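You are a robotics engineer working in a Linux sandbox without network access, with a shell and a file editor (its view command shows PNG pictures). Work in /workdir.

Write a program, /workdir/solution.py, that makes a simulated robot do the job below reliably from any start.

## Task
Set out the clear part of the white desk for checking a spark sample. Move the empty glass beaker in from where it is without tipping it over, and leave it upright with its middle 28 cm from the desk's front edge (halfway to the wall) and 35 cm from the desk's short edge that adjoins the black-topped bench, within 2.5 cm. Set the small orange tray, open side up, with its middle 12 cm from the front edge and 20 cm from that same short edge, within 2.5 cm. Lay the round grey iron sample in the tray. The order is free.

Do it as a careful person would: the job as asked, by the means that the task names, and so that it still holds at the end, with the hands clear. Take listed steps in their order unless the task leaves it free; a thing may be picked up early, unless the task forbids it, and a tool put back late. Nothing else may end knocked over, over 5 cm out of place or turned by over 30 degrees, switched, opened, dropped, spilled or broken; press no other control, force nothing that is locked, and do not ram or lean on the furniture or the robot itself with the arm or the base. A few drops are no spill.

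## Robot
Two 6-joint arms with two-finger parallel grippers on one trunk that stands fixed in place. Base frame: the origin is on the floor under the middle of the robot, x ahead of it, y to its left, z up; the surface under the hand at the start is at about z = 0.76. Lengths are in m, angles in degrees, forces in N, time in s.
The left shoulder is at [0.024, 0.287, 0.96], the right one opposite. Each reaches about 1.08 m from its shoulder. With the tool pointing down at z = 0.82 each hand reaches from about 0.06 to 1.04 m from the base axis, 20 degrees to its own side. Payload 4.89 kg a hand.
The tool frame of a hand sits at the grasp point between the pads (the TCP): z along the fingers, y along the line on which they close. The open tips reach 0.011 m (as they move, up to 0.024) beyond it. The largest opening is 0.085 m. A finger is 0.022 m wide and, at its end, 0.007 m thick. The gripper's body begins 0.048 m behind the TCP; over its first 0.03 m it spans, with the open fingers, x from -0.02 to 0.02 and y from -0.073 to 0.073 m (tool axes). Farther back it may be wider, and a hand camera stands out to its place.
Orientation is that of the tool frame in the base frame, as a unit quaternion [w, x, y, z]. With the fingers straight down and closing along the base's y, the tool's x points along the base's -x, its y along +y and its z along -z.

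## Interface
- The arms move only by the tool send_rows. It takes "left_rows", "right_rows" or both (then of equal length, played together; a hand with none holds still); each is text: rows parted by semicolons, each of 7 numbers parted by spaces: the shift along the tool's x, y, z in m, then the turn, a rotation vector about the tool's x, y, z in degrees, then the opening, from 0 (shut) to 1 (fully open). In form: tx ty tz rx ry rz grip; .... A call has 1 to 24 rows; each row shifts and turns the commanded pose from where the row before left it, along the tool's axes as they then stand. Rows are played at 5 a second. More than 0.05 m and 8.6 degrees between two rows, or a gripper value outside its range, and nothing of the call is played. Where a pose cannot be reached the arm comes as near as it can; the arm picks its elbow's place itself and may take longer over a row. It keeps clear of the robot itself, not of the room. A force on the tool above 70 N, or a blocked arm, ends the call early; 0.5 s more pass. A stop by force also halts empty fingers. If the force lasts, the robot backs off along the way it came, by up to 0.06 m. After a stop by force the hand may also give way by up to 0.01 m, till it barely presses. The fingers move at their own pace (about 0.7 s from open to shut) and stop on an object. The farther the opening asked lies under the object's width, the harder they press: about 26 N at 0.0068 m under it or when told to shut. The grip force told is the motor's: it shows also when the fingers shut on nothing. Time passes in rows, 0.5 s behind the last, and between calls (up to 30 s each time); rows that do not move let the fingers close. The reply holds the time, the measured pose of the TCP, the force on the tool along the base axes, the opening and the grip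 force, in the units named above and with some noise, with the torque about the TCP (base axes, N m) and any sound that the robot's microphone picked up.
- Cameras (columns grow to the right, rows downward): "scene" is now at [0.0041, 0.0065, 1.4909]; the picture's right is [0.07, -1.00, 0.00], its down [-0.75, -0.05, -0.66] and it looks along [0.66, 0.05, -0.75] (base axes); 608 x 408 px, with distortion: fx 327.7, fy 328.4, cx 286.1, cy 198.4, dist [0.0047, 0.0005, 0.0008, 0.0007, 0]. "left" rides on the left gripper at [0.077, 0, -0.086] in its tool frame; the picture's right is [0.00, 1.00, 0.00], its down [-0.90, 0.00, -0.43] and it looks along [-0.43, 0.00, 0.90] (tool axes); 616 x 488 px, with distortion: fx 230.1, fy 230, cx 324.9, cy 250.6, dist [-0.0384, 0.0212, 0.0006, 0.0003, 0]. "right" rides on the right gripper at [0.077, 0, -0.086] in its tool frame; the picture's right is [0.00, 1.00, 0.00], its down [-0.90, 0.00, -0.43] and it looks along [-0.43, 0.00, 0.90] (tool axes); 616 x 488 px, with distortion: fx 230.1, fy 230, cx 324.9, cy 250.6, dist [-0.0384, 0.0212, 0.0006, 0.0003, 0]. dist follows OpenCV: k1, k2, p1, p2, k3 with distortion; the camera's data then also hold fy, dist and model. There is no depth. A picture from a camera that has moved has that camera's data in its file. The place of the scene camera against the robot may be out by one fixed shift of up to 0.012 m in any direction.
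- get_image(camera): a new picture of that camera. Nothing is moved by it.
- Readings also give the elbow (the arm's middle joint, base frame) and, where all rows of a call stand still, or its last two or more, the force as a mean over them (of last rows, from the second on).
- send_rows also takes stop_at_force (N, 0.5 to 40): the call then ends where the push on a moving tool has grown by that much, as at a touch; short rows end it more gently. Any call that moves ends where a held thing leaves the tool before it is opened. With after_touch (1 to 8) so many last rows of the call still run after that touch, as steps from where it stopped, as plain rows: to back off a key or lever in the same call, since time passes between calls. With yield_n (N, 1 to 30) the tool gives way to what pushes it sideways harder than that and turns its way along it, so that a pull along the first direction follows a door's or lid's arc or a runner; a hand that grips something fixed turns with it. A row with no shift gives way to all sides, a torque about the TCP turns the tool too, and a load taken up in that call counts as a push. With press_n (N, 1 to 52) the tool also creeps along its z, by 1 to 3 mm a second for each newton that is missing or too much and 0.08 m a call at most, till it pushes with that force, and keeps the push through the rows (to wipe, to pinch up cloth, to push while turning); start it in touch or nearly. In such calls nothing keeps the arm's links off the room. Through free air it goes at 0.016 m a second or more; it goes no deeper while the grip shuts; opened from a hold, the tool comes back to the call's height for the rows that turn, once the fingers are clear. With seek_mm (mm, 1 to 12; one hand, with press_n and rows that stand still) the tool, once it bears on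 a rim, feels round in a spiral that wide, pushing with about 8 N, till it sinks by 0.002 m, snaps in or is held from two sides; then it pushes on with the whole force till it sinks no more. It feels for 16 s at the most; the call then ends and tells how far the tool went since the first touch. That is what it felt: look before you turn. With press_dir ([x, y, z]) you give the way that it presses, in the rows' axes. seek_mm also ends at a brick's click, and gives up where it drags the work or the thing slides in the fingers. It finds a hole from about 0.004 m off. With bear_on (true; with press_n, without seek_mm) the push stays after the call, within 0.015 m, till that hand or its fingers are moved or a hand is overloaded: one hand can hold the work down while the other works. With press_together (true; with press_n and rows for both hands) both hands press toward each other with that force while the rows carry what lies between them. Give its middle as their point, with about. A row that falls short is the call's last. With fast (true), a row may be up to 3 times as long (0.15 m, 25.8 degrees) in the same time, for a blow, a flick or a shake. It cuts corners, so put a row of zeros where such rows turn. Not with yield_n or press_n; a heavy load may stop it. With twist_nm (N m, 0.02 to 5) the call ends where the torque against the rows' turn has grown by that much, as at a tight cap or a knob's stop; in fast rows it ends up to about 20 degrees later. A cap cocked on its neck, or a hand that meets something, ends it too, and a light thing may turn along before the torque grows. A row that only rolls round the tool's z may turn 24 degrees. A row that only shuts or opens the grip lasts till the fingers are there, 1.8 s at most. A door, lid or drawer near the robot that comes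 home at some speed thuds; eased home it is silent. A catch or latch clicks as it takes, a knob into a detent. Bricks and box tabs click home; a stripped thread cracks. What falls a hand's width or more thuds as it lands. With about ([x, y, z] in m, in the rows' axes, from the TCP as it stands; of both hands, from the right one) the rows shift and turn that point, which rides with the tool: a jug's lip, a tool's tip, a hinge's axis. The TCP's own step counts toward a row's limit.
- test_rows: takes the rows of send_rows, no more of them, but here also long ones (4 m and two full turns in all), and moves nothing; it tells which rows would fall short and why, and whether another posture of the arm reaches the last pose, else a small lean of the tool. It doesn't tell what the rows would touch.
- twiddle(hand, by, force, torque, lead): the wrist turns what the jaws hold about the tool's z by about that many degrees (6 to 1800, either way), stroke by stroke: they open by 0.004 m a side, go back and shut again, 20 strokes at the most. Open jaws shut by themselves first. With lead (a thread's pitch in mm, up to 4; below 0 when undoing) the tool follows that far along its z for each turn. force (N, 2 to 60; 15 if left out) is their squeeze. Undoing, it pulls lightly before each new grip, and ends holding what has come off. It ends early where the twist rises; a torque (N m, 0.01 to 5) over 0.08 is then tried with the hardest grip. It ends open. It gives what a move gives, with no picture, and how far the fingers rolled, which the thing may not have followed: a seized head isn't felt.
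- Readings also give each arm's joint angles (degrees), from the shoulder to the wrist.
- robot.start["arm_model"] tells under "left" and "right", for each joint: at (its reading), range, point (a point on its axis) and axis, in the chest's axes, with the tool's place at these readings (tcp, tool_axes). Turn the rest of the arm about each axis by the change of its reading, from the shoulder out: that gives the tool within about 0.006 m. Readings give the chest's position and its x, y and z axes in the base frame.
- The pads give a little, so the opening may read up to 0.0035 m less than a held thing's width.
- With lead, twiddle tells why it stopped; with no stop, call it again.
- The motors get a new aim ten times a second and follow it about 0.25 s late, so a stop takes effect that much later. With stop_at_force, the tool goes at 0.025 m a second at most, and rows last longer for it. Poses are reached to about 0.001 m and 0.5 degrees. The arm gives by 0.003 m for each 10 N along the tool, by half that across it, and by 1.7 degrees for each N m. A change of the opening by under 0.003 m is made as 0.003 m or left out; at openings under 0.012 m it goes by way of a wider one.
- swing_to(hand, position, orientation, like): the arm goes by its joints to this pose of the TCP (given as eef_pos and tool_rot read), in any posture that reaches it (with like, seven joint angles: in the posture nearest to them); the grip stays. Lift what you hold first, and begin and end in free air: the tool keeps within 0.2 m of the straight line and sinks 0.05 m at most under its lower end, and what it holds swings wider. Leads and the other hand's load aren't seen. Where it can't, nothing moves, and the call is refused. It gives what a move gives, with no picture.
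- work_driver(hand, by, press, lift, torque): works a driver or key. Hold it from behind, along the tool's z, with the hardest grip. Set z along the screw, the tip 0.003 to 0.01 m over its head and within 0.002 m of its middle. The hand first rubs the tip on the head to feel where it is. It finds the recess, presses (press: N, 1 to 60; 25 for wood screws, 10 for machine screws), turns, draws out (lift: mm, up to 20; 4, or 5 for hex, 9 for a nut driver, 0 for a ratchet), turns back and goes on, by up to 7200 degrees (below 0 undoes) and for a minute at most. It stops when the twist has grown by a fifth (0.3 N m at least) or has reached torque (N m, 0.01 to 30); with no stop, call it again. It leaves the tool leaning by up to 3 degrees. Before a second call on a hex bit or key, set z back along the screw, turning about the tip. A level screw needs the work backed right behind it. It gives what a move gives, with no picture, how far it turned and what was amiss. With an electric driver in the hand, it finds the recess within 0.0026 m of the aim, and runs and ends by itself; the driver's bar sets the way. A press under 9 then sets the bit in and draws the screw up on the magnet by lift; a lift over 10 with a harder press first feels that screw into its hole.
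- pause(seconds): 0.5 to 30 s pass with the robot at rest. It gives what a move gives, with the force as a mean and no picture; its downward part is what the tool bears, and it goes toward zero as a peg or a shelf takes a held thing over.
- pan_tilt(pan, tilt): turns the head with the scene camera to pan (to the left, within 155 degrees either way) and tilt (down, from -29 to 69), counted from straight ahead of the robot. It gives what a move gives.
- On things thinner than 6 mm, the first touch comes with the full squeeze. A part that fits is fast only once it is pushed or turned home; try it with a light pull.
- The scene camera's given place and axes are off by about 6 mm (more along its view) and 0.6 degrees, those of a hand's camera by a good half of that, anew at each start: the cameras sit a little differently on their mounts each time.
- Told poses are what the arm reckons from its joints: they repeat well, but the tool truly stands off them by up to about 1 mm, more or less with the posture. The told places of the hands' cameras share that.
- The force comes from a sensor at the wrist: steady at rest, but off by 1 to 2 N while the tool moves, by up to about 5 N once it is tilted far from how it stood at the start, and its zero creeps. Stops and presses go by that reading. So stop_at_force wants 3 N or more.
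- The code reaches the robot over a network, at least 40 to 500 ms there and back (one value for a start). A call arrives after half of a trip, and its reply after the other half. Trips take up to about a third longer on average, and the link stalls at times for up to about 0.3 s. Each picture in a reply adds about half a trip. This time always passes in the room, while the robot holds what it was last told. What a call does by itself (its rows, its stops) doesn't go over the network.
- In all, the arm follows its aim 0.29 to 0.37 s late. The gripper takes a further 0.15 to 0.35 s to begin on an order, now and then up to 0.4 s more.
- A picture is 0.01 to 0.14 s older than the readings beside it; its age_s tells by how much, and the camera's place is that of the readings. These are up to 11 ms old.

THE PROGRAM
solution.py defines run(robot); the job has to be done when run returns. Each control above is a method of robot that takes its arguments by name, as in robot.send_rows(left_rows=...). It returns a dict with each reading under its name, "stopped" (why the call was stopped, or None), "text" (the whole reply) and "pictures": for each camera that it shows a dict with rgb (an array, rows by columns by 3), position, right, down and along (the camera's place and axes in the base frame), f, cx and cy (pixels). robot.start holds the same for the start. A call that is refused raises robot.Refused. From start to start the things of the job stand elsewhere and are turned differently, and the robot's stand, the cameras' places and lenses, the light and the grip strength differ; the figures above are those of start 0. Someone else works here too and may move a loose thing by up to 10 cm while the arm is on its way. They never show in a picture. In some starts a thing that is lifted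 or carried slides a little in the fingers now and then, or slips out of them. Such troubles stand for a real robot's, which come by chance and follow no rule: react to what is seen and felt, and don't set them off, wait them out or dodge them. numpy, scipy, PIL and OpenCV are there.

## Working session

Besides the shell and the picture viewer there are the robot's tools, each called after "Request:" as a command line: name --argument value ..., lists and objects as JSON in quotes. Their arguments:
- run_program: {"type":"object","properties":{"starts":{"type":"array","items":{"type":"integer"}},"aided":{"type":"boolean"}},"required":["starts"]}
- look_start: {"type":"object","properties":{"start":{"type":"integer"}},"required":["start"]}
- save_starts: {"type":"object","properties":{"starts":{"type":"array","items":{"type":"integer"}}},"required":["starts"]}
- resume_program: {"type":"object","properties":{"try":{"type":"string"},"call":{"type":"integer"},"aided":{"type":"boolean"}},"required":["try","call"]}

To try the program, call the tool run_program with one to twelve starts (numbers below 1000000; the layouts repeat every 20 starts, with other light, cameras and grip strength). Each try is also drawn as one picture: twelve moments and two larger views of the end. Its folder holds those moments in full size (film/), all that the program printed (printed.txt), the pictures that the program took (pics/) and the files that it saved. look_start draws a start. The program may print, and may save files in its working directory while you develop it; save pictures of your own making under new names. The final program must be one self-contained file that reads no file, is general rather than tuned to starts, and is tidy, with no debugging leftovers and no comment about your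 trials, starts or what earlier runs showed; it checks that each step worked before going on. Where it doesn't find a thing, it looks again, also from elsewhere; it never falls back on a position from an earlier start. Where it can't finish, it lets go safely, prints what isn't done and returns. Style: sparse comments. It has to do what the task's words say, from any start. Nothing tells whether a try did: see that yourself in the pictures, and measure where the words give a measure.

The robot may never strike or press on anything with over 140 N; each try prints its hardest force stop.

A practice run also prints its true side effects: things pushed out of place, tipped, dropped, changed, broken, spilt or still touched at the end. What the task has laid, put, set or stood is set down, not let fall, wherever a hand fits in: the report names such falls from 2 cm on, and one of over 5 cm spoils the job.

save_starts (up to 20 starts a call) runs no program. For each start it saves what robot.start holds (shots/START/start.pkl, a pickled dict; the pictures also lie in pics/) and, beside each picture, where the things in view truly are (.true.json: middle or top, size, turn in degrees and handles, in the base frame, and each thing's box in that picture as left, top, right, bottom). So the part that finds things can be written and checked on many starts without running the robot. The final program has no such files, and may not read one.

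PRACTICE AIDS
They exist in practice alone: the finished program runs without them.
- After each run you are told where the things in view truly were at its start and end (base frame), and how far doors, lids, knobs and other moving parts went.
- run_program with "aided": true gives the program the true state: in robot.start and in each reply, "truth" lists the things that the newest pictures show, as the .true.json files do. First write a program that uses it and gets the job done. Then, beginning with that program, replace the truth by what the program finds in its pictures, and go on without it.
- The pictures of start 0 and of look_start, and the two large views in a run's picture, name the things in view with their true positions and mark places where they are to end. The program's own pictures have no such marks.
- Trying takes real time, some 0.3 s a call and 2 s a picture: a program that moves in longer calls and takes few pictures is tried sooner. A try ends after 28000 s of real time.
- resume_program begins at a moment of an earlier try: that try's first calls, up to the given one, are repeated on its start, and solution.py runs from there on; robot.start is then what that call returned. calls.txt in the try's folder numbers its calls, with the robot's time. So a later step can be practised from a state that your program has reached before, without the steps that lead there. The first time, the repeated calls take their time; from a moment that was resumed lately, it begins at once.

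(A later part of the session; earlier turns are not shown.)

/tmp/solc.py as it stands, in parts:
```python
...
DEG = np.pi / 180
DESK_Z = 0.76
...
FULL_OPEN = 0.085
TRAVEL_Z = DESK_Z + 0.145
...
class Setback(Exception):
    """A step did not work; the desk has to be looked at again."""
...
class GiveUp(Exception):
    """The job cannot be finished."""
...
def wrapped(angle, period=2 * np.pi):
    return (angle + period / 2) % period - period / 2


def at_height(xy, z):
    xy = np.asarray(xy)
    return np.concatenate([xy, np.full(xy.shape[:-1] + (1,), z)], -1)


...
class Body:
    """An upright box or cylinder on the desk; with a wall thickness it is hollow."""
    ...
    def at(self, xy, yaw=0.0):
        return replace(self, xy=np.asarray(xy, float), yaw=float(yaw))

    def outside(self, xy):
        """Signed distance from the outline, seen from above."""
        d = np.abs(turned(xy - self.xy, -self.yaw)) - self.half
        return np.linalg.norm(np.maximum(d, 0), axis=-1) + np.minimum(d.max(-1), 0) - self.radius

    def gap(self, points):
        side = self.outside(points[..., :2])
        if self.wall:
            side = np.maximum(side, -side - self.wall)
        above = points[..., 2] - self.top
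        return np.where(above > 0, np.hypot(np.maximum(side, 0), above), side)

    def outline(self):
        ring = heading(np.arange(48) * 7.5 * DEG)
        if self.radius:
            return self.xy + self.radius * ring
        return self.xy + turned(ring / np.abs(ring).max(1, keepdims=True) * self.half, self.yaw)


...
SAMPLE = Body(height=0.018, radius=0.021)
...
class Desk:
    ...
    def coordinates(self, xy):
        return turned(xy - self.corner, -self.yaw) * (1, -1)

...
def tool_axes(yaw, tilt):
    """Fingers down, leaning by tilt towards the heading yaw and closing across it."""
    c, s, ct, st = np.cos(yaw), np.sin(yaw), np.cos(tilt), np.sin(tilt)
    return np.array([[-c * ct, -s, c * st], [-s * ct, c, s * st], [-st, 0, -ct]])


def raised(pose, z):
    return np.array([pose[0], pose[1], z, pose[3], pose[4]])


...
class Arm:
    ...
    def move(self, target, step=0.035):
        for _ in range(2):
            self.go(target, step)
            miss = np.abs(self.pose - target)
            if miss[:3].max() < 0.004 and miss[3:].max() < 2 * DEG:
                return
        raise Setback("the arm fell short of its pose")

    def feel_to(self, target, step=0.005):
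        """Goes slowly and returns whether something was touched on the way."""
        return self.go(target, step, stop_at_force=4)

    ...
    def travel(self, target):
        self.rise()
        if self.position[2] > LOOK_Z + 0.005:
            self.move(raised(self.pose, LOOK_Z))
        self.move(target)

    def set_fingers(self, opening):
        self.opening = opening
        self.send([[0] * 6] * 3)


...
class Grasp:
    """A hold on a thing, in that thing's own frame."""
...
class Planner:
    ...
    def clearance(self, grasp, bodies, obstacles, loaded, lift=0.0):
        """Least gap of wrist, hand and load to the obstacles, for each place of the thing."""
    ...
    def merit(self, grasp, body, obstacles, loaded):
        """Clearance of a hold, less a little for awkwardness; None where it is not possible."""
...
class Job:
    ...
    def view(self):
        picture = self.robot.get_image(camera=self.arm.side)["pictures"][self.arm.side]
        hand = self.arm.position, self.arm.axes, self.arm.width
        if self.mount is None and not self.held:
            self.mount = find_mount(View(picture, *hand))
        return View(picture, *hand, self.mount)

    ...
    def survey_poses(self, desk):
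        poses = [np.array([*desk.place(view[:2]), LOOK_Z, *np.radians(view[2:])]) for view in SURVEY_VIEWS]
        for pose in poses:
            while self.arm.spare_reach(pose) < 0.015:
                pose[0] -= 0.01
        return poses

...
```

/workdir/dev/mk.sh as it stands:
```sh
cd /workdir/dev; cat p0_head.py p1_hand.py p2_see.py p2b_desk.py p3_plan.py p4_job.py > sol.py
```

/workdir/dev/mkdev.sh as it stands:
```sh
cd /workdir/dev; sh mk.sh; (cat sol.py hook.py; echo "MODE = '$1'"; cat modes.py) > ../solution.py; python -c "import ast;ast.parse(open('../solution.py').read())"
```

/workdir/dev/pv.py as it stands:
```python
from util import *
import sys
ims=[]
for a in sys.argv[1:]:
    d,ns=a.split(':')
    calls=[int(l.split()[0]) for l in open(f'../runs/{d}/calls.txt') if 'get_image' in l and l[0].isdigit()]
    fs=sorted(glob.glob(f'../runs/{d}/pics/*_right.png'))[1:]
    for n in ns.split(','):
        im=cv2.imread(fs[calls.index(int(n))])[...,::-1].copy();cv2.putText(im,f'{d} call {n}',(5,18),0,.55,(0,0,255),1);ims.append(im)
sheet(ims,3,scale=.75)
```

Request:
run_program --starts '[110,111,112,113,114,115,116,117,118,119]'

```text
start 110: the program ran to its end; ended at 301 s after 159 calls; force stops 0; side effects: none; picture: runs/019_start110/film.png
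truly, at the start (base frame, m): lab beaker middle [0.663, -0.233, 0.807], turned -59.0 degrees; spectrometer desk top top [0.72, -0.01, 0.76], turned -90.0 degrees; small sample tray middle [0.848, -0.188, 0.772], turned -90.0 degrees; spark sample middle [0.548, 0.018, 0.769], turned -15.0 degrees; keyboard middle [0.66, -0.59, 0.773], turned -87.0 degrees; flat monitor middle [0.91, -0.65, 0.92], turned -93.0 degrees; bench cloth middle [0.513, 0.568, 0.901], its own corners [[0.4, 0.657, 0.901], [0.422, 0.461, 0.901], [0.619, 0.482, 0.901], [0.597, 0.678, 0.901]], 100% lying open
truly, at the end (base frame, m): lab beaker middle [0.77, 0.003, 0.807], turned -58.0 degrees; spectrometer desk top top [0.72, -0.01, 0.76], turned -90.0 degrees; small sample tray middle [0.61, 0.152, 0.772], turned -93.0 degrees; spark sample middle [0.57, 0.063, 0.78], turned -3.0 degrees; bench cloth middle [0.513, 0.568, 0.901], its own corners [[0.4, 0.657, 0.901], [0.422, 0.461, 0.901], [0.619, 0.482, 0.901], [0.597, 0.678, 0.901]], 100% lying open; metallurgical microscope power switch middle [0.485, 0.75, 0.941], turned to -0.0 degrees (shut 0.0, open 24.0)
truly, parts that move: metallurgical microscope power switch turns from 0 (shut) to 24 (open) degrees: -0 at the start, -0 to -0 on the way, -0 at the end
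Trying again: stopped in row 9 (right hand): the held thing left the tool; the commanded pose is now the measured one.
Trying again: could not find the sample.
Trying again: could not find the sample.
Trying again: could not find the sample.
Not finished (could not find the sample): the tray is not at its place; the sample is not in the tray.

start 111: the program ran to its end; ended at 127 s after 63 calls; force stops 0; side effects: none; picture: runs/019_start111/film.png
truly, at the start (base frame, m): lab beaker middle [0.673, -0.073, 0.807], turned -11.0 degrees; spectrometer desk top top [0.72, -0.01, 0.76], turned -90.0 degrees; small sample tray middle [0.539, -0.2, 0.772], turned -90.0 degrees; spark sample middle [0.709, -0.174, 0.769], turned 57.0 degrees; bench cloth middle [0.513, 0.568, 0.901], its own corners [[0.4, 0.657, 0.901], [0.422, 0.461, 0.901], [0.619, 0.482, 0.901], [0.597, 0.678, 0.901]], 100% lying open; keyboard middle [0.66, -0.59, 0.773], turned -87.0 degrees
truly, at the end (base frame, m): lab beaker middle [0.766, -0.001, 0.807], turned -10.0 degrees; spectrometer desk top top [0.72, -0.01, 0.76], turned -90.0 degrees; small sample tray middle [0.61, 0.147, 0.772], turned -90.0 degrees; spark sample middle [0.614, 0.147, 0.773], turned 63.0 degrees; bench cloth middle [0.513, 0.568, 0.901], its own corners [[0.4, 0.657, 0.901], [0.422, 0.461, 0.901], [0.619, 0.482, 0.901], [0.597, 0.678, 0.901]], 100% lying open; metallurgical microscope power switch middle [0.485, 0.75, 0.941], turned to -0.0 degrees (shut 0.0, open 24.0)
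truly, parts that move: metallurgical microscope power switch turns from 0 (shut) to 24 (open) degrees: -0 at the start, -0 to -0 on the way, -0 at the end
Done: beaker and tray stand at their places and the sample lies in the tray.

start 112: the program ran to its end; ended at 151 s after 71 calls; force stops 0; side effects: none; picture: runs/019_start112/film.png
truly, at the start (base frame, m): lab beaker middle [0.606, -0.275, 0.807], turned -76.0 degrees; spectrometer desk top top [0.67, -0.01, 0.76], turned -90.0 degrees; small sample tray middle [0.8, -0.259, 0.772], turned -90.0 degrees; spark sample middle [0.602, -0.101, 0.769], turned 121.0 degrees; keyboard middle [0.61, -0.59, 0.773], turned -87.0 degrees; flat monitor middle [0.86, -0.65, 0.92], turned -93.0 degrees; flat monitor power button middle [0.795, -0.827, 0.826], slid to -0.0 (shut 0.0, open 0.004)
truly, at the end (base frame, m): lab beaker middle [0.72, -0.003, 0.807], turned -75.0 degrees; spectrometer desk top top [0.67, -0.01, 0.76], turned -90.0 degrees; small sample tray middle [0.559, 0.145, 0.772], turned -90.0 degrees; spark sample middle [0.561, 0.145, 0.773], turned 122.0 degrees; bench cloth middle [0.463, 0.568, 0.901], its own corners [[0.35, 0.657, 0.901], [0.371, 0.461, 0.901], [0.569, 0.482, 0.901], [0.547, 0.678, 0.901]], 100% lying open
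truly, parts that move: flat monitor power button slides from 0 (shut) to 4 (open) mm: -0 at the start, -0 to -0 on the way, -0 at the end
Trying again: the sample is not where it was.
Done: beaker and tray stand at their places and the sample lies in the tray.

start 113: the program ran to its end; ended at 193 s after 91 calls; force stops 0; side effects: none; picture: runs/019_start113/film.png
truly, at the start (base frame, m): lab beaker middle [0.501, -0.233, 0.807], turned -135.0 degrees; spectrometer desk top top [0.67, -0.06, 0.76], turned -90.0 degrees; small sample tray middle [0.755, -0.189, 0.772], turned -90.0 degrees; spark sample middle [0.659, -0.256, 0.769], turned 28.0 degrees; keyboard middle [0.61, -0.64, 0.773], turned -87.0 degrees; bench cloth middle [0.463, 0.518, 0.901], its own corners [[0.35, 0.607, 0.901], [0.372, 0.411, 0.901], [0.569, 0.432, 0.901], [0.547, 0.628, 0.901]], 100% lying open
truly, at the end (base frame, m): lab beaker middle [0.721, -0.053, 0.807], turned -135.0 degrees; spectrometer desk top top [0.67, -0.06, 0.76], turned -90.0 degrees; small sample tray middle [0.561, 0.097, 0.772], turned -90.0 degrees; spark sample middle [0.562, 0.096, 0.773], turned 29.0 degrees; bench cloth middle [0.463, 0.518, 0.901], its own corners [[0.35, 0.607, 0.901], [0.372, 0.411, 0.901], [0.569, 0.432, 0.901], [0.547, 0.628, 0.901]], 100% lying open; focus knob middle [0.51, 0.66, 0.948], turned to 0.0 degrees (shut 0.0, open 270.0); metallurgical microscope power switch middle [0.435, 0.7, 0.941], turned to -0.0 degrees (shut 0.0, open 24.0); metallurgical microscope photo button middle [0.435, 0.748, 0.946], slid to -0.0 (shut 0.0, open 0.004); microscope lamp knob middle [0.429, 0.81, 0.94], turned to 0.0 degrees (shut 0.0, open 120.0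)
truly, parts that move: dishes drawer slides from 0 (shut) to 440 (open) mm: 0 at the start, 0 to 0 on the way, 0 at the end; focus knob turns from 0 (shut) to 270 (open) degrees: 0 at the start, 0 to 0 on the way, 0 at the end; metallurgical microscope power switch turns from 0 (shut) to 24 (open) degrees: -0 at the start, -0 to -0 on the way, -0 at the end; metallurgical microscope photo button slides from 0 (shut) to 4 (open) mm: -0 at the start, -0 to -0 on the way, -0 at the end; microscope lamp knob turns from 0 (shut) to 120 (open) degrees: 0 at the start, 0 to 0 on the way, 0 at the end
Trying again: stopped in row 12 (right hand): the held thing left the tool; the commanded pose is now the measured one.
Trying again: stopped in row 15 (right hand): the held thing left the tool; the commanded pose is now the measured one.
Done: beaker and tray stand at their places and the sample lies in the tray.

start 114: the program ran to its end; ended at 143 s after 70 calls; force stops 0; side effects: none; picture: runs/019_start114/film.png
truly, at the start (base frame, m): lab beaker middle [0.595, -0.151, 0.807], turned -171.0 degrees; spectrometer desk top top [0.72, -0.01, 0.76], turned -90.0 degrees; small sample tray middle [0.789, -0.212, 0.772], turned -90.0 degrees; spark sample middle [0.743, 0.085, 0.769], turned 23.0 degrees; keyboard middle [0.66, -0.59, 0.773], turned -87.0 degrees; flat monitor middle [0.91, -0.65, 0.92], turned -93.0 degrees; bench cloth middle [0.513, 0.568, 0.901], its own corners [[0.4, 0.657, 0.901], [0.422, 0.461, 0.901], [0.619, 0.482, 0.901], [0.597, 0.678, 0.901]], 100% lying open
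truly, at the end (base frame, m): lab beaker middle [0.773, -0.003, 0.807], turned -171.0 degrees; spectrometer desk top top [0.72, -0.01, 0.76], turned -90.0 degrees; small sample tray middle [0.612, 0.147, 0.772], turned -90.0 degrees; spark sample middle [0.614, 0.147, 0.773], turned 23.0 degrees; bench cloth middle [0.513, 0.568, 0.901], its own corners [[0.4, 0.657, 0.901], [0.422, 0.461, 0.901], [0.619, 0.482, 0.901], [0.597, 0.678, 0.901]], 100% lying open
Trying again: the tray is not where it was.
Done: beaker and tray stand at their places and the sample lies in the tray.

start 115: the program ran to its end; ended at 159 s after 71 calls; force stops 0; side effects: none; picture: runs/019_start115/film.png
truly, at the start (base frame, m): lab beaker middle [0.525, -0.228, 0.807], turned -95.0 degrees; spectrometer desk top top [0.67, -0.01, 0.76], turned -90.0 degrees; small sample tray middle [0.63, -0.219, 0.772], turned -90.0 degrees; spark sample middle [0.598, -0.038, 0.769], turned 72.0 degrees; keyboard middle [0.61, -0.59, 0.773], turned -87.0 degrees
truly, at the end (base frame, m): lab beaker middle [0.723, -0.002, 0.807], turned -96.0 degrees; spectrometer desk top top [0.67, -0.01, 0.76], turned -90.0 degrees; small sample tray middle [0.562, 0.146, 0.772], turned -90.0 degrees; spark sample middle [0.563, 0.145, 0.773], turned 73.0 degrees; bench cloth middle [0.463, 0.568, 0.901], its own corners [[0.35, 0.657, 0.901], [0.371, 0.461, 0.901], [0.569, 0.482, 0.901], [0.547, 0.678, 0.901]], 100% lying open; focus knob middle [0.51, 0.71, 0.948], turned to 0.0 degrees (shut 0.0, open 270.0); metallurgical microscope power switch middle [0.435, 0.75, 0.941], turned to -0.0 degrees (shut 0.0, open 24.0); metallurgical microscope photo button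 middle [0.434, 0.798, 0.946], slid to -0.0 (shut 0.0, open 0.004); microscope lamp knob middle [0.429, 0.86, 0.94], turned to 0.0 degrees (shut 0.0, open 120.0)
truly, parts that move: dishes drawer slides from 0 (shut) to 440 (open) mm: 0 at the start, 0 to 0 on the way, 0 at the end; focus knob turns from 0 (shut) to 270 (open) degrees: 0 at the start, 0 to 0 on the way, 0 at the end; metallurgical microscope power switch turns from 0 (shut) to 24 (open) degrees: -0 at the start, -0 to -0 on the way, -0 at the end; metallurgical microscope photo button slides from 0 (shut) to 4 (open) mm: -0 at the start, -0 to -0 on the way, -0 at the end; microscope lamp knob turns from 0 (shut) to 120 (open) degrees: 0 at the start, 0 to 0 on the way, 0 at the end
Trying again: the tray is not where it was.
Done: beaker and tray stand at their places and the sample lies in the tray.

start 116: the program ran to its end; ended at 166 s after 77 calls; force stops 0; side effects: none; picture: runs/019_start116/film.png
truly, at the start (base frame, m): lab beaker middle [0.543, -0.273, 0.807], turned 55.0 degrees; spectrometer desk top top [0.72, -0.01, 0.76], turned -90.0 degrees; small sample tray middle [0.684, -0.203, 0.772], turned -90.0 degrees; spark sample middle [0.6, 0.018, 0.769], turned -141.0 degrees; bench cloth middle [0.513, 0.568, 0.901], its own corners [[0.4, 0.657, 0.901], [0.421, 0.461, 0.901], [0.619, 0.482, 0.901], [0.597, 0.678, 0.901]], 100% lying open; keyboard middle [0.66, -0.59, 0.773], turned -87.0 degrees
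truly, at the end (base frame, m): lab beaker middle [0.767, -0.004, 0.807], turned 55.0 degrees; spectrometer desk top top [0.72, -0.01, 0.76], turned -90.0 degrees; small sample tray middle [0.611, 0.149, 0.772], turned -90.0 degrees; spark sample middle [0.612, 0.149, 0.773], turned -141.0 degrees; bench cloth middle [0.513, 0.568, 0.901], its own corners [[0.4, 0.657, 0.901], [0.421, 0.461, 0.901], [0.619, 0.482, 0.901], [0.597, 0.678, 0.901]], 100% lying open
truly, parts that move: focus knob turns from 0 (shut) to 270 (open) degrees: 0 at the start, 0 to 0 on the way, 0 at the end
Done: beaker and tray stand at their places and the sample lies in the tray.

start 117: the program ran to its end; ended at 138 s after 75 calls; force stops 0; side effects: none; picture: runs/019_start117/film.png
truly, at the start (base frame, m): lab beaker middle [0.834, -0.309, 0.807], turned 74.0 degrees; spectrometer desk top top [0.77, -0.06, 0.76], turned -90.0 degrees; small sample tray middle [0.798, -0.174, 0.772], turned -90.0 degrees; spark sample middle [0.7, -0.075, 0.769], turned -163.0 degrees; keyboard middle [0.71, -0.64, 0.773], turned -87.0 degrees; flat monitor middle [0.96, -0.7, 0.92], turned -93.0 degrees; bench cloth middle [0.563, 0.518, 0.901], its own corners [[0.45, 0.607, 0.901], [0.472, 0.411, 0.901], [0.669, 0.432, 0.901], [0.647, 0.628, 0.901]], 100% lying open
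truly, at the end (base frame, m): lab beaker middle [0.821, -0.053, 0.807], turned 75.0 degrees; spectrometer desk top top [0.77, -0.06, 0.76], turned -90.0 degrees; small sample tray middle [0.661, 0.099, 0.772], turned -90.0 degrees; spark sample middle [0.662, 0.099, 0.773], turned -163.0 degrees; bench cloth middle [0.563, 0.518, 0.901], its own corners [[0.45, 0.607, 0.901], [0.472, 0.411, 0.901], [0.669, 0.432, 0.901], [0.647, 0.628, 0.901]], 100% lying open
truly, parts that move: metallurgical microscope power switch turns from 0 (shut) to 24 (open) degrees: -0 at the start, -0 to -0 on the way, -0 at the end; focus knob turns from 0 (shut) to 270 (open) degrees: 0 at the start, 0 to 0 on the way, 0 at the end
Done: beaker and tray stand at their places and the sample lies in the tray.

start 118: the program ran to its end; ended at 168 s after 81 calls; force stops 0; side effects: none; picture: runs/019_start118/film.png
truly, at the start (base frame, m): lab beaker middle [0.649, -0.241, 0.807], turned 38.0 degrees; spectrometer desk top top [0.72, -0.01, 0.76], turned -90.0 degrees; small sample tray middle [0.542, -0.265, 0.772], turned -90.0 degrees; spark sample middle [0.627, -0.092, 0.769], turned 71.0 degrees; keyboard middle [0.66, -0.59, 0.773], turned -87.0 degrees; flat monitor middle [0.91, -0.65, 0.92], turned -93.0 degrees
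truly, at the end (base frame, m): lab beaker middle [0.773, -0.004, 0.807], turned 37.0 degrees; spectrometer desk top top [0.72, -0.01, 0.76], turned -90.0 degrees; small sample tray middle [0.614, 0.145, 0.772], turned -90.0 degrees; spark sample middle [0.617, 0.145, 0.773], turned 72.0 degrees; bench cloth middle [0.513, 0.568, 0.901], its own corners [[0.4, 0.657, 0.901], [0.422, 0.461, 0.901], [0.619, 0.482, 0.901], [0.597, 0.678, 0.901]], 100% lying open
Trying again: the tray is not where it was.
Trying again: the tray is not where it was.
Done: beaker and tray stand at their places and the sample lies in the tray.

start 119: the program ran to its end; ended at 136 s after 64 calls; force stops 0; side effects: none; picture: runs/019_start119/film.png
truly, at the start (base frame, m): lab beaker middle [0.625, -0.219, 0.807], turned 33.0 degrees; spectrometer desk top top [0.72, -0.01, 0.76], turned -90.0 degrees; small sample tray middle [0.787, -0.213, 0.772], turned -90.0 degrees; spark sample middle [0.6, -0.108, 0.769], turned -24.0 degrees; keyboard middle [0.66, -0.59, 0.773], turned -87.0 degrees; bench cloth middle [0.513, 0.568, 0.901], its own corners [[0.4, 0.657, 0.901], [0.421, 0.461, 0.901], [0.619, 0.482, 0.901], [0.597, 0.678, 0.901]], 100% lying open
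truly, at the end (base frame, m): lab beaker middle [0.77, -0.005, 0.807], turned 37.0 degrees; spectrometer desk top top [0.72, -0.01, 0.76], turned -90.0 degrees; small sample tray middle [0.609, 0.145, 0.772], turned -89.0 degrees; spark sample middle [0.61, 0.144, 0.773], turned -24.0 degrees; bench cloth middle [0.513, 0.568, 0.901], its own corners [[0.4, 0.657, 0.901], [0.421, 0.461, 0.901], [0.619, 0.482, 0.901], [0.597, 0.678, 0.901]], 100% lying open; metallurgical microscope power switch middle [0.485, 0.75, 0.941], turned to -0.0 degrees (shut 0.0, open 24.0)
truly, parts that move: focus knob turns from 0 (shut) to 270 (open) degrees: 0 at the start, 0 to 0 on the way, 0 at the end; metallurgical microscope power switch turns from 0 (shut) to 24 (open) degrees: -0 at the start, -0 to -0 on the way, -0 at the end
Done: beaker and tray stand at their places and the sample lies in the tray.
```

```bash
cd /workdir/dev; awk '{printf "%s%s@%d ",$1,($4=="get_image"?"P":""),$2}' ../runs/019_start110/calls.txt | cut -c1-900; cat ../runs/019_start110/pics/0{06,09}_right.json | head -40 | tr -d ' \n'; echo; cat hook.py
```

```text
1@2 2@3 3@4 4@8 5P@8 6@9 7P@9 8@11 9P@11 10@12 11P@13 12@18 13P@19 14@20 15P@20 16@22 17@26 18P@26 19@29 20@30 21@36 22@39 23P@40 24@43 25@45 26@48 27@49 28P@50 29@55 30P@55 31@58 32P@58 33@60 34@63 35P@63 36@65 37@67 38@71 39@77 40@78 41P@78 42@82 43@84 44@87 45@90 46P@91 47@94 48P@94 49@97 50P@97 51@99 52@102 53P@102 54@104 55@106 56@108 57@110 58@112 59@114 60@116 61P@116 62@119 63P@119 64@122 65P@122 66@125 67P@126 68@128 69P@129 70@132 71P@132 72@135 73P@135 74@137 75P@138 76@142 77P@142 78@148 79P@148 80@152 81P@153 82@156 83P@156 84@159 85P@159 86@162 87P@162 88@165 89P@165 90@168 91P@168 92@172 93P@172 94@174 95P@174 96@177 97P@177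 98@181 99P@181 100@187 101P@187 102@192 103P@192 104@198 105P@198 106@201 107P@201 108@204 109P@204 110@207 111P@207 112@210 113P@211 114@213 115P@213 116@215 117P@215 118@219 119P@219 120@226 121P@226 122@231 123P@231 124@237 125P@237 126@240 127P@240
{"position":[0.4919,0.0215,1.052],"right":[0.001,1.0,0.0008],"down":[0.902,-0.0012,0.4319],"along":[0.4319,0.0004,-0.902],"f":230.1,"cx":324.9,"cy":250.6,"fy":230.0,"dist":[-0.0384,0.0212,0.0006,0.0003,0],"model":"radial","age_s":0.022}

# ---- development logging
import pickle as _pk, time as _tm
if 'TRUTH' not in globals(): TRUTH = {}
_LOG = []
class _Spy:
    def __init__(s, r):
        s.r = r; s.start = r.start; s.Refused = r.Refused; s.last = r.start; s.n = 0
    def _truth(s, o):
        if o.get('truth'):
            TRUTH.clear(); TRUTH.update({t['name']: t for t in o['truth']})
    def send_rows(s, **k):
        o = s.r.send_rows(**k); s.last = o; s.n += 1
        h = 'right' if 'right_rows' in k else 'left'
        snd = [l for l in o['text'].split('\n') if 'sound' in l.lower() or 'heard' in l.lower()]
        print('  #%d t=%.1f' % (s.n, o['t']), h[0], k[h + '_rows'].count(';') + 1, 'F' if 'stop_at_force' in k else '', o[h + '_eef_pos'], 'w', o[h + '_grip_width'], o[h + '_finger_force'], o[h + '_contact_force'], (o['stopped'] or '')[:150], *snd)
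        return o
    def get_image(s, camera):
        o = s.r.get_image(camera=camera); s.n += 1; s._truth(o)
        p = dict(o['pictures'][camera]); rgb = p.pop('rgb'); p['png'] = cv2.imencode('.png', rgb)[1]
        _LOG.append(dict(n=s.n, pic=p, truth=o.get('truth'), holding=_JOB[0].held and _JOB[0].held.name, read={k: v for k, v in s.last.items() if k.startswith('right_')}))
        print('  #%d picture' % s.n, *['%s %s %s %s' % (t['name'].split()[-1], t['centre'], t['yaw'], t['tilt']) for t in o.get('truth') or [] if t['name'] in ('lab beaker', 'small sample tray', 'spark sample')])
        return o
    def __getattr__(s, a):
        s.n += 1
        return getattr(s.r, a)
_JOB = [None]
_init = Job.__init__
def _i(self, robot):
    _JOB[0] = self; _init(self, robot)
Job.__init__ = _i
_next = Planner.next_move
def _n(self, things):
    t = _tm.process_time(); m = _next(self, things); g = m.grasp
    print('MOVE', m.name, 'from', things[m.name].xy.round(3), 'to', m.end.xy.round(3), 'yaw %.0f->%.0f tilt %.0f w %.3f merit %.4f cpu %.1f' % (g.pose(things[m.name])[3] / DEG, g.pose(m.end)[3] / DEG, g.tilt / DEG, g.width, m.merit, _tm.process_time() - t))
    return m
Planner.next_move = _n
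_look = Job.look
def _l(self, *a, **k):
    f = _look(self, *a, **k)
    print('     seen', *['%s %s %.0f' % (n, b.xy.round(4), b.yaw / DEG) for n, b in f.items()])
    return f
Job.look = _l
_md = Job.measure_desk
def _m(self):
    d = _md(self)
    print('DESK', d.corner.round(4), round(d.yaw / DEG, 2), round(d.clear_length, 3), 'mount', None if self.mount is None else ((self.mount - (.077, 0, -.086)) * 1e3).round(1))
    return d
Job.measure_desk = _m
_run = run
def run(robot):
    import io, contextlib
    buf = io.StringIO()
    try:
        with contextlib.redirect_stdout(buf):
            _run(_Spy(robot))
    finally:
        open('trace.txt', 'w').write(buf.getvalue())
        _pk.dump(_LOG, open('log.pkl', 'wb'))
        print('\n'.join(l[:110] for l in buf.getvalue().split('\n') if l.startswith(('Try', 'Done', 'Not', 'NOTE'))))cat: ../runs/019_start110/pics/009_right.json: No such file or directory
```

View /workdir/runs/019_start110/film.png

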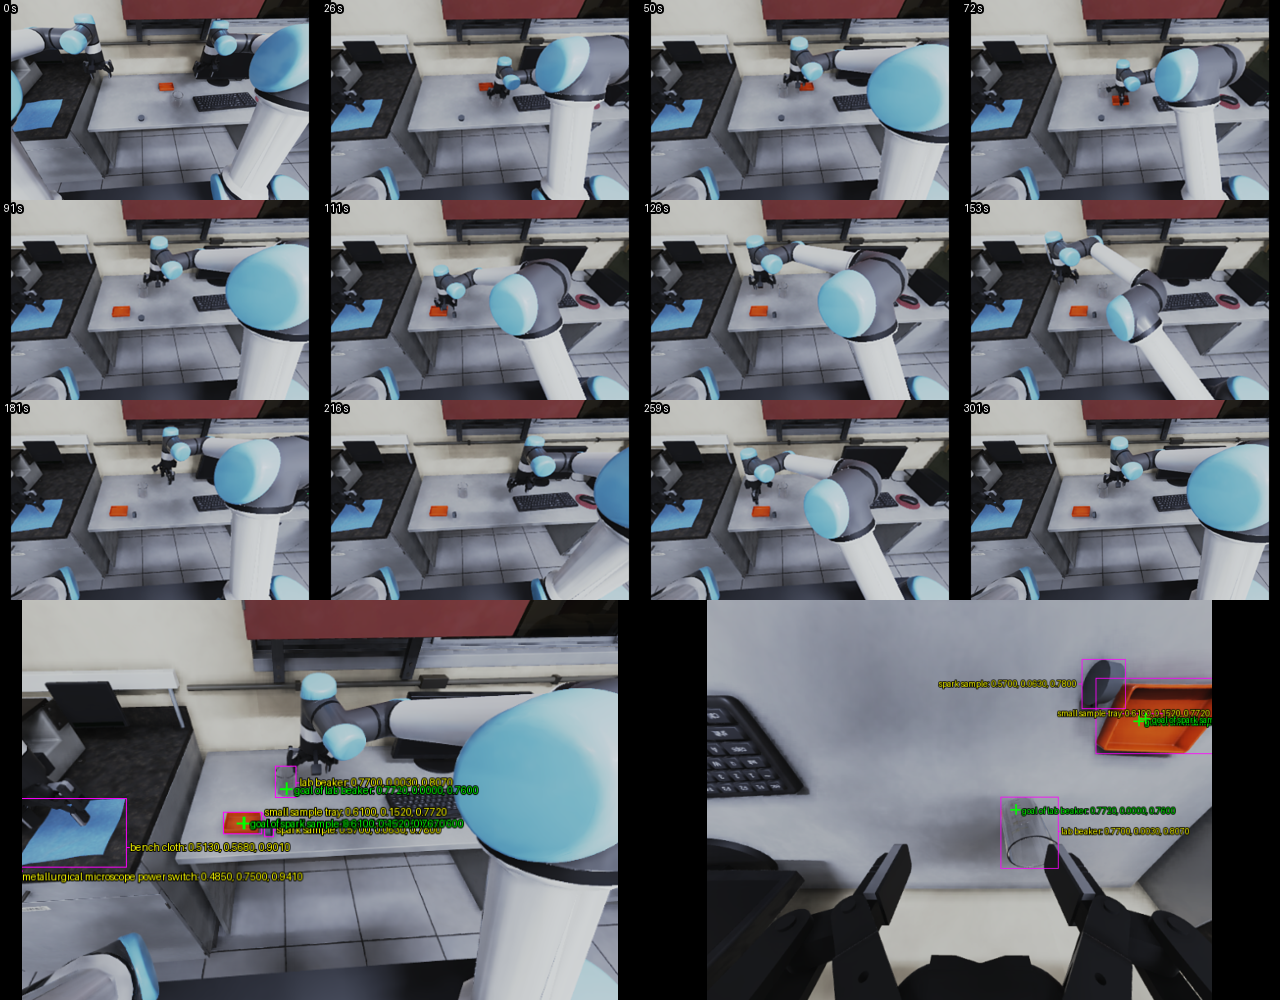

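```bash
cd /workdir/dev; awk '{printf "%s%s@%d ",$1,($4=="get_image"?"P":""),$2}' ../runs/019_start110/calls.txt | cut -c880-1400; echo; cat ../runs/019_start110/printed.txt; python pv.py 019_start110:61,63,65,67,69,81
```

```text
@237 126@240 127P@240 128@242 129@244 130P@245 131@247 132@248 133@250 134P@250 135@254 136@255 137@258 138@262 139P@262 140@265 141P@265 142@269 143P@269 144@271 145P@272 146@276 147P@276 148@278 149P@278 150@281 151P@281 152@286 153P@286 154@292 155P@293 156@297 157P@297 158@300 159P@300 

Trying again: stopped in row 9 (right hand): the held thing left the tool; the commanded pose is now the measured one.
Trying again: could not find the sample.
Trying again: could not find the sample.
Trying again: could not find the sample.
Not finished (could not find the sample): the tray is not at its place; the sample is not in the tray.
```

View /tmp/z.png

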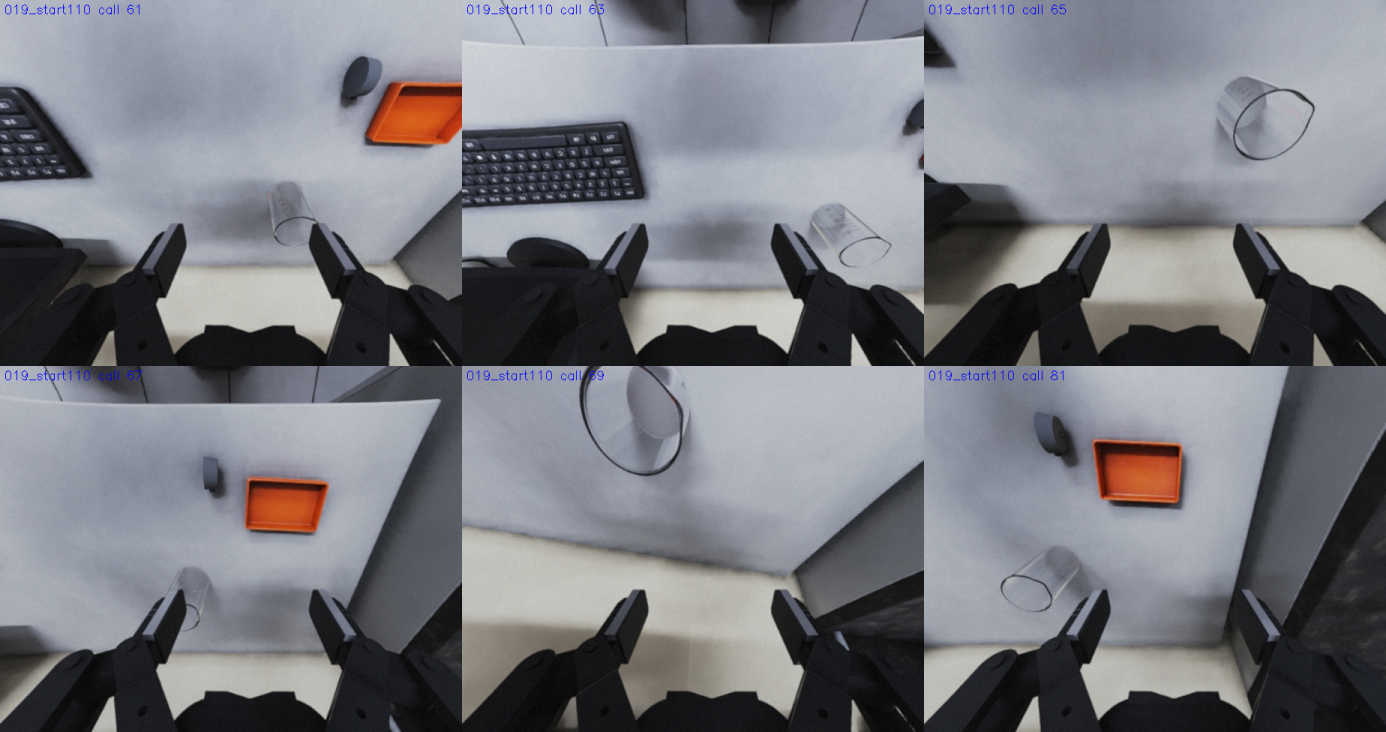

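```bash
cd /workdir/dev; mkdir -p v1; cp p*.py v1/; cat >> modes.py <<'E'
if 'edge' in MODE:
    _sd3 = Job.set_down; _stood = []; _g3 = grasps
    def grasps(*a):
        gs = list(_g3(*a))
        if not _stood and abs(gs[0].width - .042) < .001:
            return [g for g in gs if g.tilt > 30 * DEG]
        return gs
    def _s3(self):
        if self.held.name == 'sample' and not _stood:
            _stood.append(1); arm = self.arm; g0 = self.held.grasp
            rng = np.random.default_rng(int(self.robot.start['right_eef_pos'][0] * 1e4 + abs(self.desk.corner[1]) * 1e6))
            here = self.things['sample']; p0 = g0.pose(here)
            c = (at_height(here.xy, DESK_Z + .009) - p0[:3]) @ tool_axes(*p0[3:])
            obstacles = self.planner.obstacles('sample', self.things); tray = self.things['tray']
            inside = 'in' in MODE.split() 
            for k in range(20000):
                yaw = rng.uniform(-110, 110) * DEG; tilt = -52 * DEG
                xy = tray.xy + rng.uniform(-1, 1, 2) * (.09, .13)
                if inside != (tray.outside(xy) < 0) or self.desk.coordinates(xy)[0] < .05: continue
                o = tool_axes(yaw, tilt) @ c
                g = Grasp(-o[:2], .021 + .003 * inside - o[2], yaw, tilt, .042, .05, 0)
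                b = Body(.041, (.009, .021)).at(xy, 0)
                if inside or tray.outside(xy) < .045:
                    if self.planner.merit(g, SAMPLE.at(xy), obstacles, False) is not None and self.planner.clearance(g, [SAMPLE.at(xy)], obstacles, False)[0] > (.004 if inside else .006) and tray.gap(at_height(b.at(xy, yaw).outline(), DESK_Z)).min() > .003: break
            else:
                print('NOTE no place'); return _sd3(self)
            p = g.pose(b); print('NOTE stood', xy.round(3), 'axis', round(yaw / DEG), 'off tray', round(float(tray.outside(xy)), 3))
            arm.move(raised(arm.pose, DESK_Z + .15)); arm.move(np.array([*p[:2], DESK_Z + .15, yaw, 0])); arm.move(raised(p, DESK_Z + .15), step=.02)
            arm.move(raised(p, p[2] + .03), step=.015); arm.feel_to(raised(p, p[2] - .006), step=.0025)
            arm.set_fingers(.05); arm.move(raised(arm.pose, TRAVEL_Z), step=.01); arm.move(np.array([*arm.pose[:4], 0])); self.trail = []
            if 'look' in MODE:
                arm.set_fingers(FULL_OPEN); self.held = None
                for pose in self.survey_poses(self.desk)[:5] + self.survey_poses(self.desk)[-2:]:
                    arm.travel(pose); self.view()
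                for dy, t in ((0, -24), (90, 0), (0, 24)):
                    q = np.array([*xy, TRAVEL_Z, wrapped(yaw + dy * DEG, np.pi), t * DEG])
                    arm.travel(q); self.view()
                    if t <= 0 and np.linalg.norm(xy - self.things['beaker'].xy) > .17:
                        arm.move(raised(q, DESK_Z + .081)); self.view()
                raise GiveUp('looked')
            raise Setback('forced on edge')
        _sd3(self)
    Job.set_down = _s3
E
sh mkdev.sh 'edge look'
```

```text
(no output)
```

Request:
run_program --starts '[14,22,9,0,11,16]' --aided true

```text
start 14: the program ran to its end; ended at 163 s after 81 calls; force stops 0; side effects: none; picture: runs/020_start14/film.png
truly, at the start (base frame, m): lab beaker middle [0.595, -0.151, 0.807], turned -171.0 degrees; spectrometer desk top top [0.72, -0.01, 0.76], turned -90.0 degrees; small sample tray middle [0.789, -0.212, 0.772], turned -90.0 degrees; spark sample middle [0.743, 0.085, 0.769], turned 23.0 degrees; bench cloth middle [0.513, 0.568, 0.901], its own corners [[0.4, 0.657, 0.901], [0.422, 0.461, 0.901], [0.619, 0.482, 0.901], [0.597, 0.678, 0.901]], 100% lying open
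truly, at the end (base frame, m): lab beaker middle [0.595, -0.151, 0.807], turned -171.0 degrees; spectrometer desk top top [0.72, -0.01, 0.76], turned -90.0 degrees; small sample tray middle [0.609, 0.15, 0.772], turned -90.0 degrees; spark sample middle [0.65, 0.048, 0.78], turned -111.0 degrees; bench cloth middle [0.513, 0.568, 0.901], its own corners [[0.4, 0.657, 0.901], [0.422, 0.461, 0.901], [0.619, 0.482, 0.901], [0.597, 0.678, 0.901]], 100% lying open; metallurgical microscope photo button middle [0.485, 0.798, 0.946], slid to -0.0 (shut 0.0, open 0.004)
truly, parts that move: focus knob turns from 0 (shut) to 270 (open) degrees: 0 at the start, 0 to 0 on the way, 0 at the end; metallurgical microscope photo button slides from 0 (shut) to 4 (open) mm: -0 at the start, -0 to -0 on the way, -0 at the end
Trying again: the tray is not where it was.
NOTE stood [0.652 0.05 ] axis -27 off tray 0.045
Not finished (looked): the beaker is not at its place; the sample is not in the tray.

start 22: the program ran to its end; ended at 202 s after 98 calls; force stops 0; side effects: none; picture: runs/020_start22/film.png
truly, at the start (base frame, m): lab beaker middle [0.604, -0.313, 0.807], turned -10.0 degrees; spectrometer desk top top [0.77, -0.06, 0.76], turned -90.0 degrees; small sample tray middle [0.862, -0.276, 0.772], turned -90.0 degrees; spark sample middle [0.696, -0.188, 0.769], turned 141.0 degrees; keyboard middle [0.71, -0.64, 0.773], turned -87.0 degrees; bench cloth middle [0.563, 0.518, 0.901], its own corners [[0.45, 0.607, 0.901], [0.471, 0.411, 0.901], [0.669, 0.432, 0.901], [0.647, 0.628, 0.901]], 100% lying open
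truly, at the end (base frame, m): lab beaker middle [0.82, -0.053, 0.807], turned -10.0 degrees; spectrometer desk top top [0.77, -0.06, 0.76], turned -90.0 degrees; small sample tray middle [0.661, 0.096, 0.772], turned -90.0 degrees; spark sample middle [0.643, 0.006, 0.78], turned 32.0 degrees; bench cloth middle [0.563, 0.518, 0.901], its own corners [[0.45, 0.607, 0.901], [0.471, 0.411, 0.901], [0.669, 0.432, 0.901], [0.647, 0.628, 0.901]], 100% lying open
truly, parts that move: metallurgical microscope power switch turns from 0 (shut) to 24 (open) degrees: -0 at the start, -0 to -0 on the way, -0 at the end; focus knob turns from 0 (shut) to 270 (open) degrees: 0 at the start, 0 to 0 on the way, 0 at the end; metallurgical microscope photo button slides from 0 (shut) to 4 (open) mm: -0 at the start, -0 to -0 on the way, -0 at the end; microscope lamp knob turns from 0 (shut) to 120 (open) degrees: 0 at the start, 0 to 0 on the way, 0 at the end
NOTE stood [0.646 0.006] axis -70 off tray 0.032
Not finished (looked): the sample is not in the tray.

start 9: the program ran to its end; ended at 206 s after 106 calls; force stops 0; side effects: none; picture: runs/020_start9/film.png
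truly, at the start (base frame, m): lab beaker middle [0.573, -0.266, 0.807], turned -154.0 degrees; spectrometer desk top top [0.67, -0.01, 0.76], turned -90.0 degrees; small sample tray middle [0.844, -0.175, 0.772], turned -90.0 degrees; spark sample middle [0.511, -0.103, 0.769], turned 11.0 degrees; keyboard middle [0.61, -0.59, 0.773], turned -87.0 degrees; flat monitor middle [0.86, -0.65, 0.92], turned -93.0 degrees; bench cloth middle [0.463, 0.568, 0.901], its own corners [[0.35, 0.657, 0.901], [0.372, 0.461, 0.901], [0.569, 0.482, 0.901], [0.547, 0.678, 0.901]], 100% lying open
truly, at the end (base frame, m): lab beaker middle [0.721, -0.002, 0.807], turned -159.0 degrees; spectrometer desk top top [0.67, -0.01, 0.76], turned -90.0 degrees; small sample tray middle [0.558, 0.148, 0.772], turned -90.0 degrees; spark sample middle [0.546, 0.059, 0.78], turned 4.0 degrees; bench cloth middle [0.463, 0.568, 0.901], its own corners [[0.35, 0.657, 0.901], [0.372, 0.461, 0.901], [0.569, 0.482, 0.901], [0.547, 0.678, 0.901]], 100% lying open; focus knob middle [0.51, 0.71, 0.948], turned to 0.0 degrees (shut 0.0, open 270.0)
truly, parts that move: focus knob turns from 0 (shut) to 270 (open) degrees: 0 at the start, 0 to 0 on the way, 0 at the end
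Trying again: stopped in row 4 (right hand): the held thing left the tool; the commanded pose is now the measu
NOTE stood [0.546 0.059] axis -51 off tray 0.033
Not finished (looked): the sample is not in the tray.

start 0: the program ran to its end; ended at 232 s after 110 calls; force stops 0; side effects: none; picture: runs/020_start0/film.png
truly, at the start (base frame, m): lab beaker middle [0.559, -0.265, 0.807], turned -169.0 degrees; spectrometer desk top top [0.72, -0.01, 0.76], turned -90.0 degrees; small sample tray middle [0.866, -0.041, 0.772], turned -90.0 degrees; spark sample middle [0.649, -0.155, 0.769], turned -151.0 degrees; bench cloth middle [0.513, 0.568, 0.901], its own corners [[0.4, 0.657, 0.901], [0.422, 0.461, 0.901], [0.619, 0.482, 0.901], [0.597, 0.678, 0.901]], 100% lying open
truly, at the end (base frame, m): lab beaker middle [0.771, -0.002, 0.807], turned -167.0 degrees; spectrometer desk top top [0.72, -0.01, 0.76], turned -90.0 degrees; small sample tray middle [0.611, 0.147, 0.772], turned -90.0 degrees; spark sample middle [0.589, 0.06, 0.78], turned 168.0 degrees; bench cloth middle [0.513, 0.568, 0.901], its own corners [[0.4, 0.657, 0.901], [0.422, 0.461, 0.901], [0.619, 0.482, 0.901], [0.597, 0.678, 0.901]], 100% lying open; metallurgical microscope power switch middle [0.485, 0.75, 0.941], turned to -0.0 degrees (shut 0.0, open 24.0)
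truly, parts that move: focus knob turns from 0 (shut) to 270 (open) degrees: 0 at the start, 0 to 0 on the way, 0 at the end; metallurgical microscope power switch turns from 0 (shut) to 24 (open) degrees: -0 at the start, -0 to -0 on the way, -0 at the end
Trying again: stopped in row 22 (right hand): the held thing left the tool; the commanded pose is now the meas
NOTE stood [0.59 0.06] axis -89 off tray 0.029
Not finished (looked): the sample is not in the tray.

start 11: the program ran to its end; ended at 253 s after 126 calls; force stops 0; side effects: none; picture: runs/020_start11/film.png
truly, at the start (base frame, m): lab beaker middle [0.673, -0.073, 0.807], turned -11.0 degrees; spectrometer desk top top [0.72, -0.01, 0.76], turned -90.0 degrees; small sample tray middle [0.539, -0.2, 0.772], turned -90.0 degrees; spark sample middle [0.709, -0.174, 0.769], turned 57.0 degrees; bench cloth middle [0.513, 0.568, 0.901], its own corners [[0.4, 0.657, 0.901], [0.421, 0.461, 0.901], [0.619, 0.482, 0.901], [0.597, 0.678, 0.901]], 100% lying open; keyboard middle [0.66, -0.59, 0.773], turned -87.0 degrees
truly, at the end (base frame, m): lab beaker middle [0.768, 0.002, 0.807], turned -12.0 degrees; spectrometer desk top top [0.72, -0.01, 0.76], turned -90.0 degrees; small sample tray middle [0.612, 0.149, 0.772], turned -90.0 degrees; spark sample middle [0.551, 0.071, 0.78], turned -18.0 degrees; bench cloth middle [0.513, 0.568, 0.901], its own corners [[0.4, 0.657, 0.901], [0.421, 0.461, 0.901], [0.619, 0.482, 0.901], [0.597, 0.678, 0.901]], 100% lying open; metallurgical microscope power switch middle [0.485, 0.75, 0.941], turned to -0.0 degrees (shut 0.0, open 24.0); metallurgical microscope photo button middle [0.484, 0.798, 0.946], slid to -0.0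 (shut 0.0, open 0.004)
truly, parts that move: focus knob turns from 0 (shut) to 270 (open) degrees: 0 at the start, 0 to 0 on the way, 0 at the end; metallurgical microscope power switch turns from 0 (shut) to 24 (open) degrees: -0 at the start, -0 to -0 on the way, -0 at the end; metallurgical microscope photo button slides from 0 (shut) to 4 (open) mm: -0 at the start, -0 to -0 on the way, -0 at the end; microscope lamp knob turns from 0 (shut) to 120 (open) degrees: 0 at the start, 0 to 0 on the way, 0 at the end
Trying again: stopped in row 4 (right hand): the held thing left the tool; the commanded pose is now the measu
Trying again: stopped in row 4 (right hand): the held thing left the tool; the commanded pose is now the measu
NOTE stood [0.552 0.071] axis -105 off tray 0.034
Not finished (looked): the sample is not in the tray.

start 16: the program ran to its end; ended at 173 s after 96 calls; force stops 0; side effects: none; picture: runs/020_start16/film.png
truly, at the start (base frame, m): lab beaker middle [0.543, -0.273, 0.807], turned 55.0 degrees; spectrometer desk top top [0.72, -0.01, 0.76], turned -90.0 degrees; small sample tray middle [0.684, -0.203, 0.772], turned -90.0 degrees; spark sample middle [0.6, 0.018, 0.769], turned -141.0 degrees; bench cloth middle [0.513, 0.568, 0.901], its own corners [[0.4, 0.657, 0.901], [0.421, 0.461, 0.901], [0.619, 0.482, 0.901], [0.597, 0.678, 0.901]], 100% lying open
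truly, at the end (base frame, m): lab beaker middle [0.768, -0.004, 0.807], turned 55.0 degrees; spectrometer desk top top [0.72, -0.01, 0.76], turned -90.0 degrees; small sample tray middle [0.608, 0.147, 0.772], turned -90.0 degrees; spark sample middle [0.563, 0.06, 0.78], turned 175.0 degrees; bench cloth middle [0.513, 0.568, 0.901], its own corners [[0.4, 0.657, 0.901], [0.421, 0.461, 0.901], [0.619, 0.482, 0.901], [0.597, 0.678, 0.901]], 100% lying open
NOTE stood [0.563 0.06 ] axis -80 off tray 0.03
Not finished (looked): the sample is not in the tray.
```

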